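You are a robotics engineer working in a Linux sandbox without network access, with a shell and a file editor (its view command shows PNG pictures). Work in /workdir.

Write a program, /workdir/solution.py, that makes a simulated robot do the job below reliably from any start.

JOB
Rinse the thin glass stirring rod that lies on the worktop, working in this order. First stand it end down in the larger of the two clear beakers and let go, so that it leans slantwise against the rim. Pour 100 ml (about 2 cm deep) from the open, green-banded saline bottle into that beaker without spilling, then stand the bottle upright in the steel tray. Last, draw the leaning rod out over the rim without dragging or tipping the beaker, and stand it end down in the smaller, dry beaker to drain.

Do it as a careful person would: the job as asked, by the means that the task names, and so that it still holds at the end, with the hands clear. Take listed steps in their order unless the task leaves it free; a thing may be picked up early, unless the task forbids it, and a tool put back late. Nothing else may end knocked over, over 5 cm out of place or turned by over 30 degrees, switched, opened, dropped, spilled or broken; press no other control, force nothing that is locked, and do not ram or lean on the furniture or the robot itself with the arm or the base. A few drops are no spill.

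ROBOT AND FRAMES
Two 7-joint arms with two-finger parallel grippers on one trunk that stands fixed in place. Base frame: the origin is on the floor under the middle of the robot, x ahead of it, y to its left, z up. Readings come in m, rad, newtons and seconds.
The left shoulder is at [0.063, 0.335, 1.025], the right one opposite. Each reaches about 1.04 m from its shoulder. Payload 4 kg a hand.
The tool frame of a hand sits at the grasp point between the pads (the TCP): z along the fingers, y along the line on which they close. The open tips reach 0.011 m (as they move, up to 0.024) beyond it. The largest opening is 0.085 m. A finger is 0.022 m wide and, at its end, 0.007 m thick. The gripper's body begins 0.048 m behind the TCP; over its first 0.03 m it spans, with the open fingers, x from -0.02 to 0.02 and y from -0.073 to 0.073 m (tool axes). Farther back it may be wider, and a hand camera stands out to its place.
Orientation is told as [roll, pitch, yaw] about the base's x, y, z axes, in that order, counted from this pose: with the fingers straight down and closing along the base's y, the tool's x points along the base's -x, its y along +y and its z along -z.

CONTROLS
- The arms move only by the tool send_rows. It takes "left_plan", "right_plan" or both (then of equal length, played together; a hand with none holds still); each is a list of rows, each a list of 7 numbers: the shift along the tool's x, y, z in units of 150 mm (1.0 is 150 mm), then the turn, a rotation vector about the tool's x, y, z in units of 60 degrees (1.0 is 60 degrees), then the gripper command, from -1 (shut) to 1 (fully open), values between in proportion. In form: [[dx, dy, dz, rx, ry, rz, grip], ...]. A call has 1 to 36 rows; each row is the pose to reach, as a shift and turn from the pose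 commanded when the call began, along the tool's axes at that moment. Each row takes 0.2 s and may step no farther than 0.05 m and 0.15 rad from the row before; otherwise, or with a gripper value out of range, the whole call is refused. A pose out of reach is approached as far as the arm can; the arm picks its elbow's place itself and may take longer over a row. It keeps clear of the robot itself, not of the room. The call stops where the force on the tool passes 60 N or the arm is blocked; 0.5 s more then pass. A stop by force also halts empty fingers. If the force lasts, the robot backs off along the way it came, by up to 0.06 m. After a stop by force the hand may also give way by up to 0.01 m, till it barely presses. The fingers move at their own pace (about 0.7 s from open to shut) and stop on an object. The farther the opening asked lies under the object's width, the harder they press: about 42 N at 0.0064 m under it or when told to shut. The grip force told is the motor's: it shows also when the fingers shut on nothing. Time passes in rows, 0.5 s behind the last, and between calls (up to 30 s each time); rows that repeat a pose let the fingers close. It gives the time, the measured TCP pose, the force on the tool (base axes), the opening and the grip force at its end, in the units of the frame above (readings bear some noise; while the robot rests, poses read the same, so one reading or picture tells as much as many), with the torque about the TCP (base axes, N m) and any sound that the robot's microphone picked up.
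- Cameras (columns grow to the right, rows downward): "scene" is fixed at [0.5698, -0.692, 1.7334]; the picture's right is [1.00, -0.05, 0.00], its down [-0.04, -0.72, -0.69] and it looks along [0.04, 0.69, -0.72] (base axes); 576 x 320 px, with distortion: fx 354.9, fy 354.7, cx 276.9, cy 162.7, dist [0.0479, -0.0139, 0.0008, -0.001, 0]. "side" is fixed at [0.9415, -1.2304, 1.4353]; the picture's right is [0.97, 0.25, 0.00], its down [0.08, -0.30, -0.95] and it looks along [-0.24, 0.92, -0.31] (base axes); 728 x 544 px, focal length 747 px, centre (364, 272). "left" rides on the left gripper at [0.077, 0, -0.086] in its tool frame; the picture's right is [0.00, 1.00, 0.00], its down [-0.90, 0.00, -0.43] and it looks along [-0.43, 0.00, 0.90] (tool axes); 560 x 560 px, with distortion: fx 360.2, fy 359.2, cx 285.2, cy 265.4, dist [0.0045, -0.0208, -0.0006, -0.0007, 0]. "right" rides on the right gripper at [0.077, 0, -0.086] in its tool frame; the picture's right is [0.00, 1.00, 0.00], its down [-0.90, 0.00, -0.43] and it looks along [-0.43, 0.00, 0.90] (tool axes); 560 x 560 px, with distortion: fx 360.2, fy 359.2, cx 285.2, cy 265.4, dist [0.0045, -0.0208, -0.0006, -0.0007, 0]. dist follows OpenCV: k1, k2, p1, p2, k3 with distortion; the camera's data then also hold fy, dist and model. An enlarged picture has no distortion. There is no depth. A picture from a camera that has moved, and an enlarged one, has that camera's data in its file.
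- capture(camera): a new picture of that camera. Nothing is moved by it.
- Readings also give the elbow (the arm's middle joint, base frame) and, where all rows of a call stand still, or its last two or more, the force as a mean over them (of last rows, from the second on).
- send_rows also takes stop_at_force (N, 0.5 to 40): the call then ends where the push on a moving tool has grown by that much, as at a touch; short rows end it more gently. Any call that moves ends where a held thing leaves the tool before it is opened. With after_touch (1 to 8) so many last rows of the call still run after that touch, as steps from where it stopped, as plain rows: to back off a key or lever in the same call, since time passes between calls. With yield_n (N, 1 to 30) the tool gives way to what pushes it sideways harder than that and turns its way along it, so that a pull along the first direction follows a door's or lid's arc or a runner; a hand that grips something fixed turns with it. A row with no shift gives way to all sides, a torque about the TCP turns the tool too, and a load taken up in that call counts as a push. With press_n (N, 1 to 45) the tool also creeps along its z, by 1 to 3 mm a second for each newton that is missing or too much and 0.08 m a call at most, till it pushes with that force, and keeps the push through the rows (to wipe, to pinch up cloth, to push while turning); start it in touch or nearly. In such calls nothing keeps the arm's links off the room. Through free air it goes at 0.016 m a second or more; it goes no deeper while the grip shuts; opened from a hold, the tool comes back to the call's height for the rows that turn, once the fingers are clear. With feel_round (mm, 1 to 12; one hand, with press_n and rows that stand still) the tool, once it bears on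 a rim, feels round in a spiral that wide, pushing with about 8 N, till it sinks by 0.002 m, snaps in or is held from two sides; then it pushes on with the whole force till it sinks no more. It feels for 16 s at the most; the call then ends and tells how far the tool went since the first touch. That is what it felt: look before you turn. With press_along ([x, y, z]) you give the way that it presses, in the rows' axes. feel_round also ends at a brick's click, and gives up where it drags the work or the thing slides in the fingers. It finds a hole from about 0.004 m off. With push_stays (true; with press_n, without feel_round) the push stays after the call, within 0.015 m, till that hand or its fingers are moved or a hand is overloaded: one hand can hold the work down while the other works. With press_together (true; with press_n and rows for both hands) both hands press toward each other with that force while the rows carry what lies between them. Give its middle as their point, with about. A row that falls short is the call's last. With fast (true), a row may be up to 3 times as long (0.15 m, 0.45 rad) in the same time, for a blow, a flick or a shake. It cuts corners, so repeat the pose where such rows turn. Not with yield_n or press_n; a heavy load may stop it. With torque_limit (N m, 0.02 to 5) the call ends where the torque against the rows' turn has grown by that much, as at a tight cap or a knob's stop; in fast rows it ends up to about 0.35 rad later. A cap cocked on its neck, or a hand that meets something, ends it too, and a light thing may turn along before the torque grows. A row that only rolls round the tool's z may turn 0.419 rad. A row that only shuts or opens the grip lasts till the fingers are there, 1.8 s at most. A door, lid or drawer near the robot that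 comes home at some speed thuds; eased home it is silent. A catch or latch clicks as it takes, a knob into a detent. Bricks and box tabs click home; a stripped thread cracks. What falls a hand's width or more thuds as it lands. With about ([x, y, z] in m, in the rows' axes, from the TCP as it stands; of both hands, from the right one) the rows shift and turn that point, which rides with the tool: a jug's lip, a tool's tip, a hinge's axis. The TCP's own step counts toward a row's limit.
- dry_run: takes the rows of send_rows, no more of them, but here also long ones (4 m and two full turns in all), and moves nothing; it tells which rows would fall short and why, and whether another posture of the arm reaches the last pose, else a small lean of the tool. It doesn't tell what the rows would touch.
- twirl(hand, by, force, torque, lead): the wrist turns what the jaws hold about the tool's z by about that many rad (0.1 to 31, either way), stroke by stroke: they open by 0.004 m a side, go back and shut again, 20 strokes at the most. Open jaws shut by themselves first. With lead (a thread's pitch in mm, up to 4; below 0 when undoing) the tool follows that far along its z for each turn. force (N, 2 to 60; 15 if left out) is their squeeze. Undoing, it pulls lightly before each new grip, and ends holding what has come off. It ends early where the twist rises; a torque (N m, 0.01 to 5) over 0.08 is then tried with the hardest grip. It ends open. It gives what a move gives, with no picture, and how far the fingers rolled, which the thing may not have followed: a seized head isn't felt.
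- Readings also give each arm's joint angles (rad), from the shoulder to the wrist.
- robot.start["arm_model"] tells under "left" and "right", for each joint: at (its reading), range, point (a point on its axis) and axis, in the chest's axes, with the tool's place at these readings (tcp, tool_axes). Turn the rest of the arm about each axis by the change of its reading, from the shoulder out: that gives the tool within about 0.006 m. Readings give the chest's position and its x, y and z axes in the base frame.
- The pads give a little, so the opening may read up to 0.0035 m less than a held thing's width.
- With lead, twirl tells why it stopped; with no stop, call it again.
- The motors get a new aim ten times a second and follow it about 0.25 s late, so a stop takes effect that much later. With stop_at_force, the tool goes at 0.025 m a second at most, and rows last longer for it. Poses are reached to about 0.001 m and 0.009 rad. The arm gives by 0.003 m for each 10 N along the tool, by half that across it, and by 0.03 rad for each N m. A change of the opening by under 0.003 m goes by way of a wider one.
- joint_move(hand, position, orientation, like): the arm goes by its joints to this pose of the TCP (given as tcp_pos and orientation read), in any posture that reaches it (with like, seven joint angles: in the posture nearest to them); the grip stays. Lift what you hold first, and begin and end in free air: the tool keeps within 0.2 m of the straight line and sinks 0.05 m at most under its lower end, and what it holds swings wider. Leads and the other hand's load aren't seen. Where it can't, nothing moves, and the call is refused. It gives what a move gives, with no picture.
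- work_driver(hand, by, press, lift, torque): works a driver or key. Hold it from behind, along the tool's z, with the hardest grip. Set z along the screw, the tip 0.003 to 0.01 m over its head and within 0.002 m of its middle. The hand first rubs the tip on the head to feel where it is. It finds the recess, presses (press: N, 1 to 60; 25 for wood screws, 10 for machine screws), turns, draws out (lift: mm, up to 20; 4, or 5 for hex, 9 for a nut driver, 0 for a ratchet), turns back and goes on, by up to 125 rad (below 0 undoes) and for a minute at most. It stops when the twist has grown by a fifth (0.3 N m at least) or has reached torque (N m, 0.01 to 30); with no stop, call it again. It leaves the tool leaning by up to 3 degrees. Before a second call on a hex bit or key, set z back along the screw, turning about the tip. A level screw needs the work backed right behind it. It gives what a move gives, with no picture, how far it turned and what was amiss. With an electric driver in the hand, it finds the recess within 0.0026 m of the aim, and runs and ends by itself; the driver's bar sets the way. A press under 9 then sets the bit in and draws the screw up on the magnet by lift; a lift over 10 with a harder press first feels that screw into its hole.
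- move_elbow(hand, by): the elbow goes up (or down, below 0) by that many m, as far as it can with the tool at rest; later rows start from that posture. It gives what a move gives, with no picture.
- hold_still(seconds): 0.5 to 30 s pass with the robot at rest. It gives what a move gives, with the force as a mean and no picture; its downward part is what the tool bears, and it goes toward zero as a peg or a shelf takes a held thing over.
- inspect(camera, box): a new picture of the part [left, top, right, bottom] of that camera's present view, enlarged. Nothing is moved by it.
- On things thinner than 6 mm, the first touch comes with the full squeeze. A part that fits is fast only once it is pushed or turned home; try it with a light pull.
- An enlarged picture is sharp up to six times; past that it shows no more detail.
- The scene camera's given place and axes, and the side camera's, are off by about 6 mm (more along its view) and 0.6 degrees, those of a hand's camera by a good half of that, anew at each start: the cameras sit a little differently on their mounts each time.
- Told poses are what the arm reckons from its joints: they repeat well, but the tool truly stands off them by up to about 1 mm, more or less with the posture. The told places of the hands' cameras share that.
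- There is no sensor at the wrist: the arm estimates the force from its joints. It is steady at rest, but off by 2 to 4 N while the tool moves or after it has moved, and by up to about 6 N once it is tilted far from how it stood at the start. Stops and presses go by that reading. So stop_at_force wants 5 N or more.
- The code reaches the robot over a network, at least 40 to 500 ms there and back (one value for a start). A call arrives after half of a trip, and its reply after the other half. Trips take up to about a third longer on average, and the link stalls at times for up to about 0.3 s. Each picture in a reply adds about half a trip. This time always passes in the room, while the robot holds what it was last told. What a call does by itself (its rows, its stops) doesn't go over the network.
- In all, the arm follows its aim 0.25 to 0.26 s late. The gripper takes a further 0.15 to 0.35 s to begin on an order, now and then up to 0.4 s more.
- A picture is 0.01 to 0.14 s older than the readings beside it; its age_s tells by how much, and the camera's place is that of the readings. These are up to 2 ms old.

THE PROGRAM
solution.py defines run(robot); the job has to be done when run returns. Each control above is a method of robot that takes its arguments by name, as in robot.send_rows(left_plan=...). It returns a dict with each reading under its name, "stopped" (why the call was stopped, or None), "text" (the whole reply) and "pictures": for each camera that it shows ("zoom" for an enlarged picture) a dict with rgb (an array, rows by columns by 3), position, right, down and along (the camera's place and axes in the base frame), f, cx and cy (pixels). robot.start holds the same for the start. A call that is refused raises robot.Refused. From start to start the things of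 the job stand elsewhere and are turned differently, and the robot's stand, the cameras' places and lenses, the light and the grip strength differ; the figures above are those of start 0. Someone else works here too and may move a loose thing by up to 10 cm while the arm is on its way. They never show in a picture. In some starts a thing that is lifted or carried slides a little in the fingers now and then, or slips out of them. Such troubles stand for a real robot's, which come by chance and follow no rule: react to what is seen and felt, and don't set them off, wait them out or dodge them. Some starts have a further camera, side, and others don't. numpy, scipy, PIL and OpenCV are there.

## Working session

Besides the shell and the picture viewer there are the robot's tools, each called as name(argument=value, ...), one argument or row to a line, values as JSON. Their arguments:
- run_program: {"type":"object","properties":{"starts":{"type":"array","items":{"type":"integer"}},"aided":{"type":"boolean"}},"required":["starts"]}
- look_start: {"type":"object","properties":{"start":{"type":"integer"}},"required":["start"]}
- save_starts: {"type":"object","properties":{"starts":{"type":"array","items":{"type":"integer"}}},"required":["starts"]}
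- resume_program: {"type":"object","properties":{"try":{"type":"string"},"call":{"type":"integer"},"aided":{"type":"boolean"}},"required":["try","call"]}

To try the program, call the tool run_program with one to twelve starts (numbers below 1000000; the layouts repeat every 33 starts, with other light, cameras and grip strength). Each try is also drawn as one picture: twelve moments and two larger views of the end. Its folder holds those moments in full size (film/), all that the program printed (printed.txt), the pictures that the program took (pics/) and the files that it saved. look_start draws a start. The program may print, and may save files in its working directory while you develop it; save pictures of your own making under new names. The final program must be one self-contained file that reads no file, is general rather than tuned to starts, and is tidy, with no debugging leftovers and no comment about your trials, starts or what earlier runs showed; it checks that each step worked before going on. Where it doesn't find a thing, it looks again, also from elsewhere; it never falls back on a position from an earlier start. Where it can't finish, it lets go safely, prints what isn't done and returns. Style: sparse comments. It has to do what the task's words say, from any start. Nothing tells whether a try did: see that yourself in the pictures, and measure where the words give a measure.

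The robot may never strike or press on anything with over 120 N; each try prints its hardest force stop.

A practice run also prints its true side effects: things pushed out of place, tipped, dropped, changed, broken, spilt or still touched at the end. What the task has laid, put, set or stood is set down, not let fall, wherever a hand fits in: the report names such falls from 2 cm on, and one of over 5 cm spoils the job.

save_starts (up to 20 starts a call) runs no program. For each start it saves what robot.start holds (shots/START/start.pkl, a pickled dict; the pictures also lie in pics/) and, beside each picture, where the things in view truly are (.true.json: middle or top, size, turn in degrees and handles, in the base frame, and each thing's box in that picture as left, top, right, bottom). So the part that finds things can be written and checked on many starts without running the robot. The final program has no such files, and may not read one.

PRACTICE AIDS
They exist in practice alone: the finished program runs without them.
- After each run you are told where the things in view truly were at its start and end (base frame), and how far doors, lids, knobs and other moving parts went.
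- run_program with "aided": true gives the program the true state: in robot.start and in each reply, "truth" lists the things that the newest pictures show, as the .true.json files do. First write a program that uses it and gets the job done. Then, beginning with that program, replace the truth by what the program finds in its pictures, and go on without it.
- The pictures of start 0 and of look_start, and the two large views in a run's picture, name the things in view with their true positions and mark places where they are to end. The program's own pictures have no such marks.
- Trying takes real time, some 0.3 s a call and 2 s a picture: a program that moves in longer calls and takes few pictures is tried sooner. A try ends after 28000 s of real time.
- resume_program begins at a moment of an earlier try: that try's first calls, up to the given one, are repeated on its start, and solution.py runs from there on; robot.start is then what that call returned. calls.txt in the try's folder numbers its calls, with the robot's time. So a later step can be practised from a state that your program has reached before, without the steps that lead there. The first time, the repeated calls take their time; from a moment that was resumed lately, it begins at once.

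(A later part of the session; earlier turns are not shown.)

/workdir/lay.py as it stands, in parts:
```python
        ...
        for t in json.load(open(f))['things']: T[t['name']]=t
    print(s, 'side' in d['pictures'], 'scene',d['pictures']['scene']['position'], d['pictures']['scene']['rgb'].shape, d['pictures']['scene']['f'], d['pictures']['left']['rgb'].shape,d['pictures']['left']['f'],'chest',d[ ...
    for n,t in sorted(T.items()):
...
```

View /workdir/runs/003_start0/film.png

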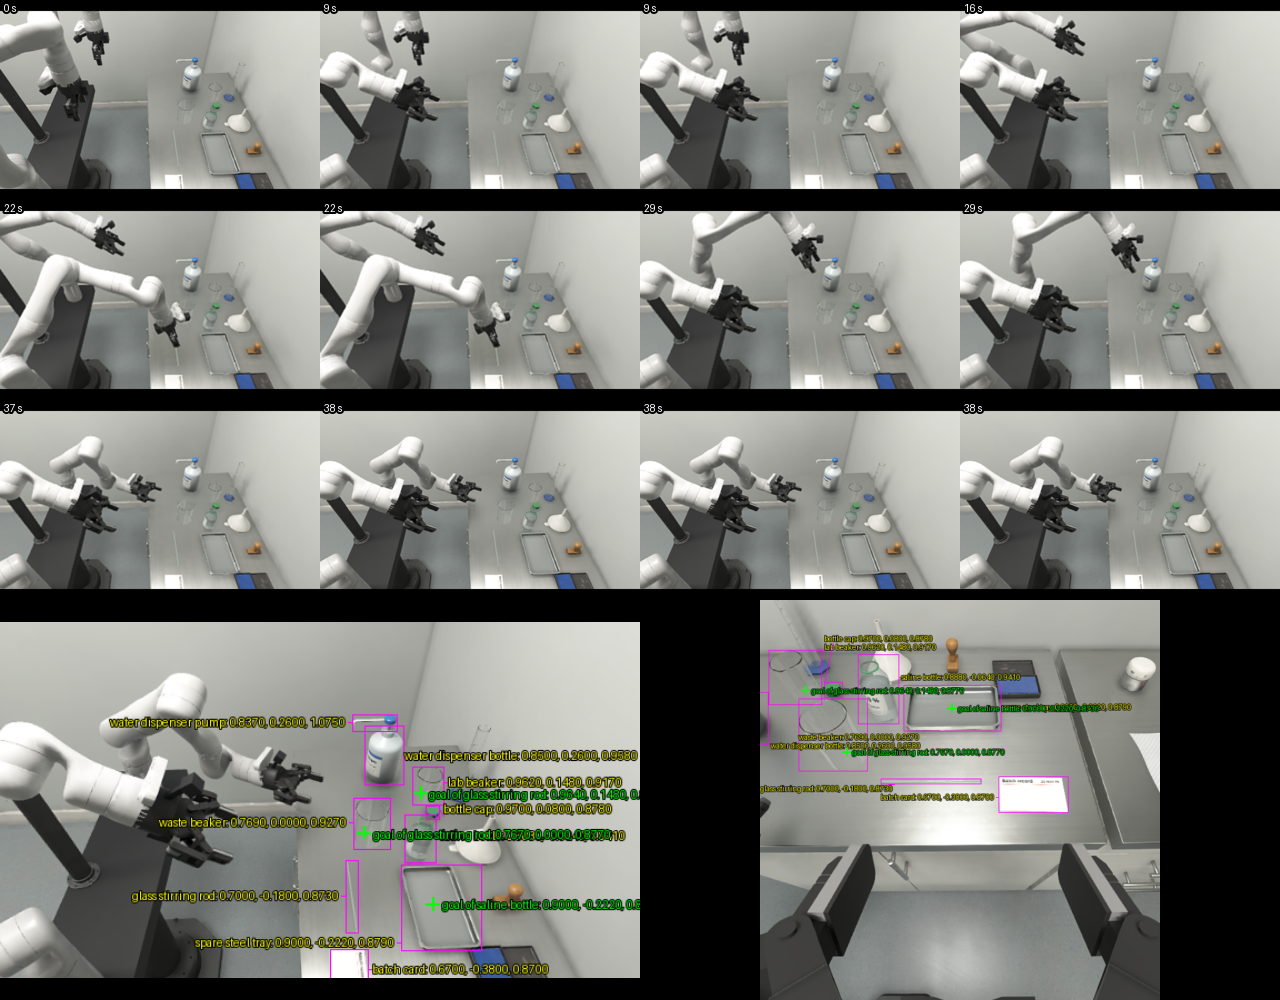

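```bash
cd /workdir; cat > mont.py <<'E'
import sys, cv2, numpy as np
def mont(ims,cols,size=None):
    if size: ims=[cv2.resize(i,None,fx=size/max(i.shape[:2]),fy=size/max(i.shape[:2]),interpolation=cv2.INTER_AREA) for i in ims]
    h=max(i.shape[0] for i in ims); w=max(i.shape[1] for i in ims)
    rows=(len(ims)+cols-1)//cols
    o=np.zeros((rows*h,cols*w,3),np.uint8)
    for k,i in enumerate(ims):
        if i.ndim==2: i=np.dstack([i]*3)
        o[k//cols*h:k//cols*h+i.shape[0],k%cols*w:k%cols*w+i.shape[1]]=i
    return o
if __name__=='__main__':
    ims=[]
    for f in sys.argv[4:]:
        i=cv2.imread(f); cv2.putText(i,f.split('/')[-1][:-4],(4,16),0,0.55,(0,0,255),1); ims.append(i)
    cv2.imwrite(sys.argv[1],mont(ims,int(sys.argv[2]),int(sys.argv[3])))
E
P=runs/003_start0/pics; python3 mont.py v/a.png 2 0 $P/001_zoom.png $P/002_zoom.png $P/003_zoom.png $P/030_side.png; python3 mont.py v/b.png 3 0 $P/006_right.png $P/009_left.png $P/013_right.png $P/017_right.png $P/023_left.png $P/029_left.png; cat $P/001_zoom.json
```

```text
{"position": [0.9415, -1.2304, 1.4353], "right": [0.9676, 0.2523, 0.0], "down": [0.0789, -0.3026, -0.9499], "along": [-0.2397, 0.9191, -0.3127], "f": 3695.8, "cx": -407.5, "cy": -64.3, "age_s": 0.033}
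```

View /workdir/v/a.png

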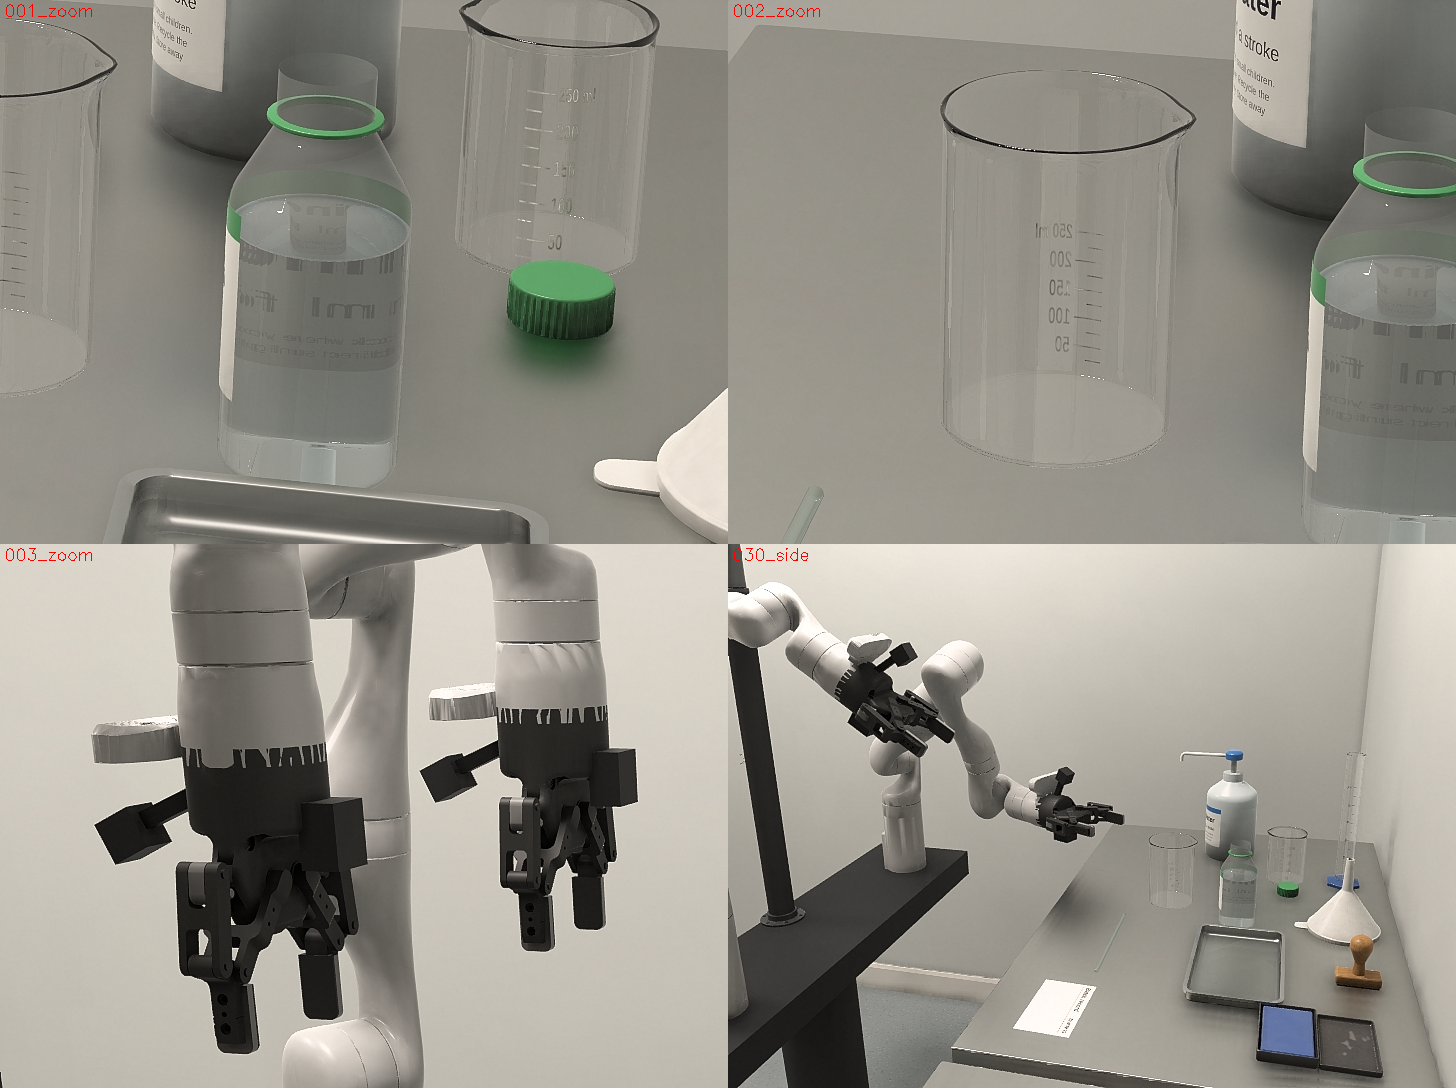

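View /workdir/v/b.png

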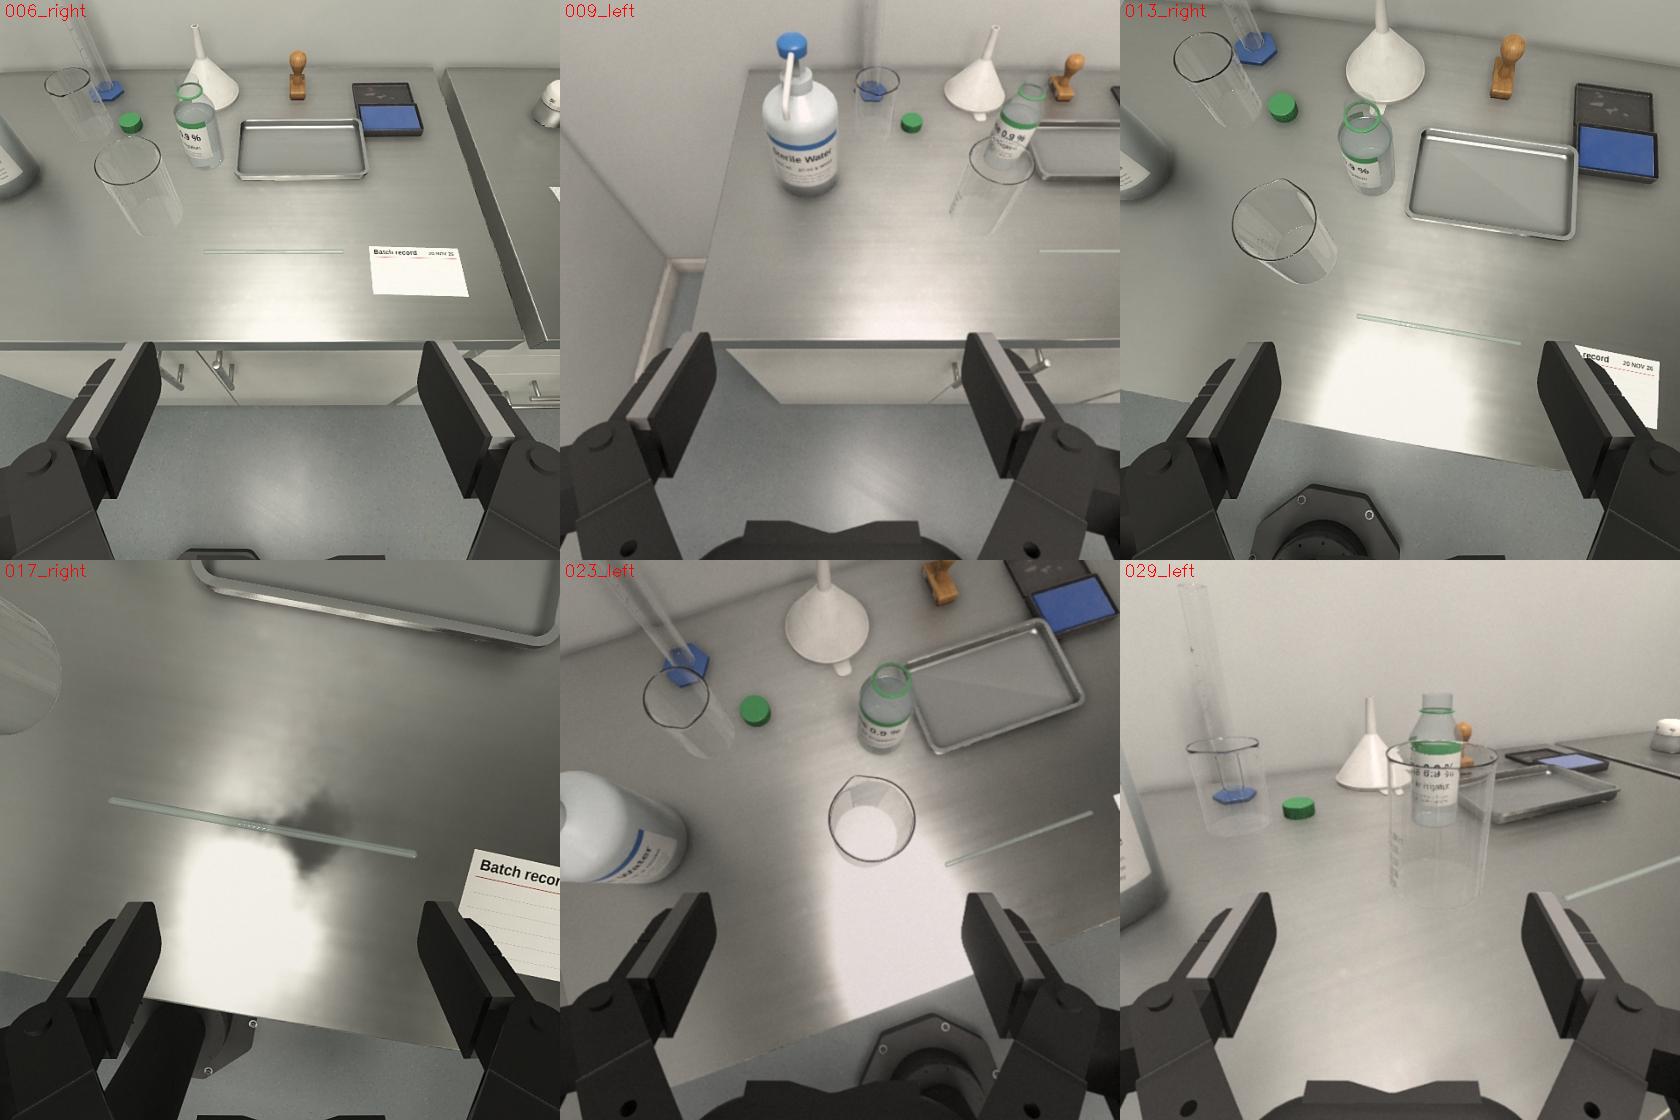

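```bash
cd /workdir; cat > kin.py <<'E'
import numpy as np, pickle
from scipy.spatial.transform import Rotation as Rot
R0=np.diag([-1.,1,-1])
def rot(a,t):
    K=np.array([[0,-a[2],a[1]],[a[2],0,-a[0]],[-a[1],a[0],0]]); return np.eye(3)+np.sin(t)*K+(1-np.cos(t))*K@K
class Arm:
    def __init__(s,st,h):
        m=st['arm_model'][h]; C=np.array(st['chest axes']).T; c=np.array(st['chest position'])
        s.at=np.array(m['at']); s.lim=np.array(m['range']); s.P=np.array(m['point'])@C.T+c; s.A=np.array(m['axis'])@C.T
        s.A/=np.linalg.norm(s.A,axis=1)[:,None]
        s.t=C@m['tcp']+c; s.R=C@np.array(m['tool_axes']).T
    def fk(s,q):
        R=np.eye(3); t=np.zeros(3); P=[];A=[]
        for i in range(7):
            P.append(R@s.P[i]+t);A.append(R@s.A[i])
            R=R@rot(s.A[i],q[i]-s.at[i]); t=P[-1]-R@s.P[i]
        return R@s.t+t,R@s.R,np.array(P),np.array(A)
    def ik(s,q,p,R,W=np.ones(7)):
        q=np.array(q,float)
        for _ in range(30):
            a,B,P,A=s.fk(q); e=np.r_[p-a,Rot.from_matrix(R@B.T).as_rotvec()]
            if np.abs(e).max()<1e-4: break
            J=np.r_[np.cross(A,a-P).T,A.T]
            q=np.clip(q+W*(J.T@np.linalg.solve(J*W@J.T+1e-4*np.eye(6),e)),*s.lim.T)
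        return q
if __name__=='__main__':
    np.set_printoptions(precision=3,suppress=True)
    st=pickle.load(open('shots/0/start.pkl','rb')); log=pickle.load(open('runs/003_start0/log.pkl','rb'))
    prev=st
    for tag,r in log:
        if 'clock' not in r: continue
        for h in('left','right'):
            q0=np.array(prev[h+'_joint angles']); q1=np.array(r[h+'_joint angles'])
            if abs(q0-q1).max()<.02: continue
            a=Arm(st,h); p1,R1,P,_=a.fk(q1); p0,Ra,_,_=a.fk(q0)
            Rr=Rot.from_euler('xyz',r[h+'_orientation']).as_matrix()@R0
            print(tag,h,'fk err',p1-r[h+'_tcp_pos'],Rot.from_matrix(Rr@R1.T).as_rotvec())
            w=Rot.from_matrix(R1@Ra.T).as_rotvec(); q=q0
            for t in np.linspace(0,1,20): q=a.ik(q,p0+(p1-p0)*t,Rot.from_rotvec(w*t).as_matrix()@Ra)
            print('   ',q0,'\n   ',q1,P[3],'\n   ',q,a.fk(q)[2][3])
        prev=r
E
python3 kin.py
```

```text
jm right fk err [0. 0. 0.] [ 0.    -0.    -0.002]
    [ 0.564 -0.038  0.087  1.415  0.002  1.765  2.667] 
    [-0.888 -0.658 -0.726  2.007 -0.721  0.728  0.368] [-0.11  -0.132  1.355] 
    [-0.697 -0.558 -0.723  2.007 -0.44   0.615  0.099] [-0.118 -0.19   1.38 ]
jm left fk err [ 0. -0.  0.] [-0.    -0.001  0.   ]
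    [ 0.515  0.11  -0.091  1.264  0.01   1.772  2.539] 
    [-0.892 -0.656 -0.73   2.002 -0.714  0.733  0.363] [-0.109  0.132  1.356] 
    [-0.689 -0.55  -0.725  2.002 -0.415  0.616  0.076] [-0.117  0.193  1.381]
go right fk err [-0. -0.  0.] [-0.003 -0.    -0.   ]
    [-0.888 -0.658 -0.726  2.007 -0.721  0.728  0.367] 
    [-2.051 -0.525 -1.742  1.274 -0.777  1.089  0.394] [ 0.149 -0.132  1.386] 
    [-2.06  -0.506 -1.782  1.274 -0.74   1.071  0.374] [ 0.147 -0.139  1.39 ]
go right fk err [ 0.    -0.001  0.001] [-0.001  0.001  0.   ]
    [-2.051 -0.525 -1.742  1.274 -0.777  1.089  0.394] 
    [-2.419 -0.799 -1.976  1.264 -0.909  1.215  0.572] [ 0.28  -0.117  1.314] 
    [-2.425 -0.79  -1.997  1.264 -0.892  1.205  0.564] [ 0.279 -0.12   1.317]
go right fk err [ 0.    -0.001  0.001] [0.    0.002 0.002]
    [-2.419 -0.799 -1.976  1.264 -0.909  1.215  0.572] 
    [-0.883 -0.616 -0.602  2.054 -0.775  0.728  0.543] [-0.101 -0.144  1.366] 
    [-0.942 -0.64  -0.607  2.054 -0.835  0.77   0.601] [-0.095 -0.128  1.36 ]
go left fk err [ 0.    -0.001 -0.   ] [ 0.002 -0.001  0.002]
    [-0.89  -0.656 -0.73   2.002 -0.714  0.731  0.363] 
    [-2.33  -0.698 -1.955  0.796 -0.878  1.36   0.304] [0.239 0.121 1.343] 
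    [-2.331 -0.697 -1.96   0.796 -0.874  1.358  0.303] [0.239 0.121 1.344]
go left fk err [ 0. -0. -0.] [ 0.001 -0.001 -0.002]
    [-2.33  -0.698 -1.955  0.796 -0.878  1.36   0.304] 
    [-0.581 -0.34  -0.689  2.225 -1.829  0.34   1.726] [-0.064  0.256  1.42 ] 
    [-0.279 -0.28  -0.51   2.229 -2.001  0.196  1.925] [-0.056  0.303  1.428]
go left fk err [ 0.  0. -0.] [ 0.002 -0.    -0.001]
    [-0.581 -0.34  -0.689  2.225 -1.829  0.34   1.726] 
    [-2.475 -0.979 -2.602  2.332 -3.058  1.707  2.709] [0.325 0.099 1.257] 
    [-2.348 -1.048 -2.422  2.329 -3.054  1.706  2.538] [0.305 0.057 1.232]
```

```bash
cd /workdir; cat > m1.py <<'E'
import numpy as np, pickle, cv2
from kin import *
log=pickle.load(open('runs/003_start0/log.pkl','rb')); st=pickle.load(open('shots/0/start.pkl','rb'))
pics=[list(r['pictures'].values())[0] for t,r in log if r['pictures']]
def proj(c,P):
    d=(np.asarray(P)-c['position'])@np.c_[c['right'],c['down'],c['along']]
    return np.stack([d[...,0]/d[...,2]*c['f']+c['cx'],d[...,1]/d[...,2]*c.get('fy',c['f'])+c['cy']],-1)
from scipy.optimize import least_squares
c=pics[0]
a=np.linspace(0,2*np.pi,720)
def circ(x,y,z,r): return np.c_[x+r*np.cos(a),y+r*np.sin(a),a*0+z]
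def ext(x,y,z,r):
    u=proj(c,circ(x,y,z,r)); return np.array([u[:,0].min(),u[:,0].max(),u[:,1].min(),u[:,1].max()])
# shift the principal point so that the foot fits
e=ext(.888,-.064,.87,.03); print(e, ext(.888,-.064,1.013,.016))
im=cv2.resize(c['rgb'][30:510,180:450,::-1],None,fx=2.5,fy=2.5,interpolation=cv2.INTER_CUBIC)
im=np.clip((im.astype(float)-90)*2.5,0,255).astype(np.uint8)
for v in range(40,510,20): cv2.putText(im,'-%d'%v,(0,int((v-30)*2.5)+5),0,.45,(0,0,255))
for u in range(200,450,20): cv2.putText(im,'|%d'%u,(int((u-180)*2.5),12),0,.45,(0,0,255))
c=pics[2]; im2=c['rgb'][:,:,::-1].copy(); im2=cv2.resize((255*(im2/255.)**.6).astype(np.uint8),None,fx=2,fy=2)[:,:900]
p=np.array(st['right_tcp_pos'])
for z in np.arange(-.2,.041,.02):
    for x in np.arange(-.08,.121,.02):
        u=proj(c,p+R0@[x,0,z])*2; cv2.circle(im2,tuple(int(v) for v in u),4 if abs(x)+abs(z)<1e-6 else 2,(0,0,255),-1)
from mont import mont
cv2.imwrite('v/a.png',mont([im,im2],2))
E
python3 m1.py
```

```text
[213.93113416 392.63935943 423.9077958  502.70463577] [279.68470692 378.5990945   52.57948819  86.31125209]
```

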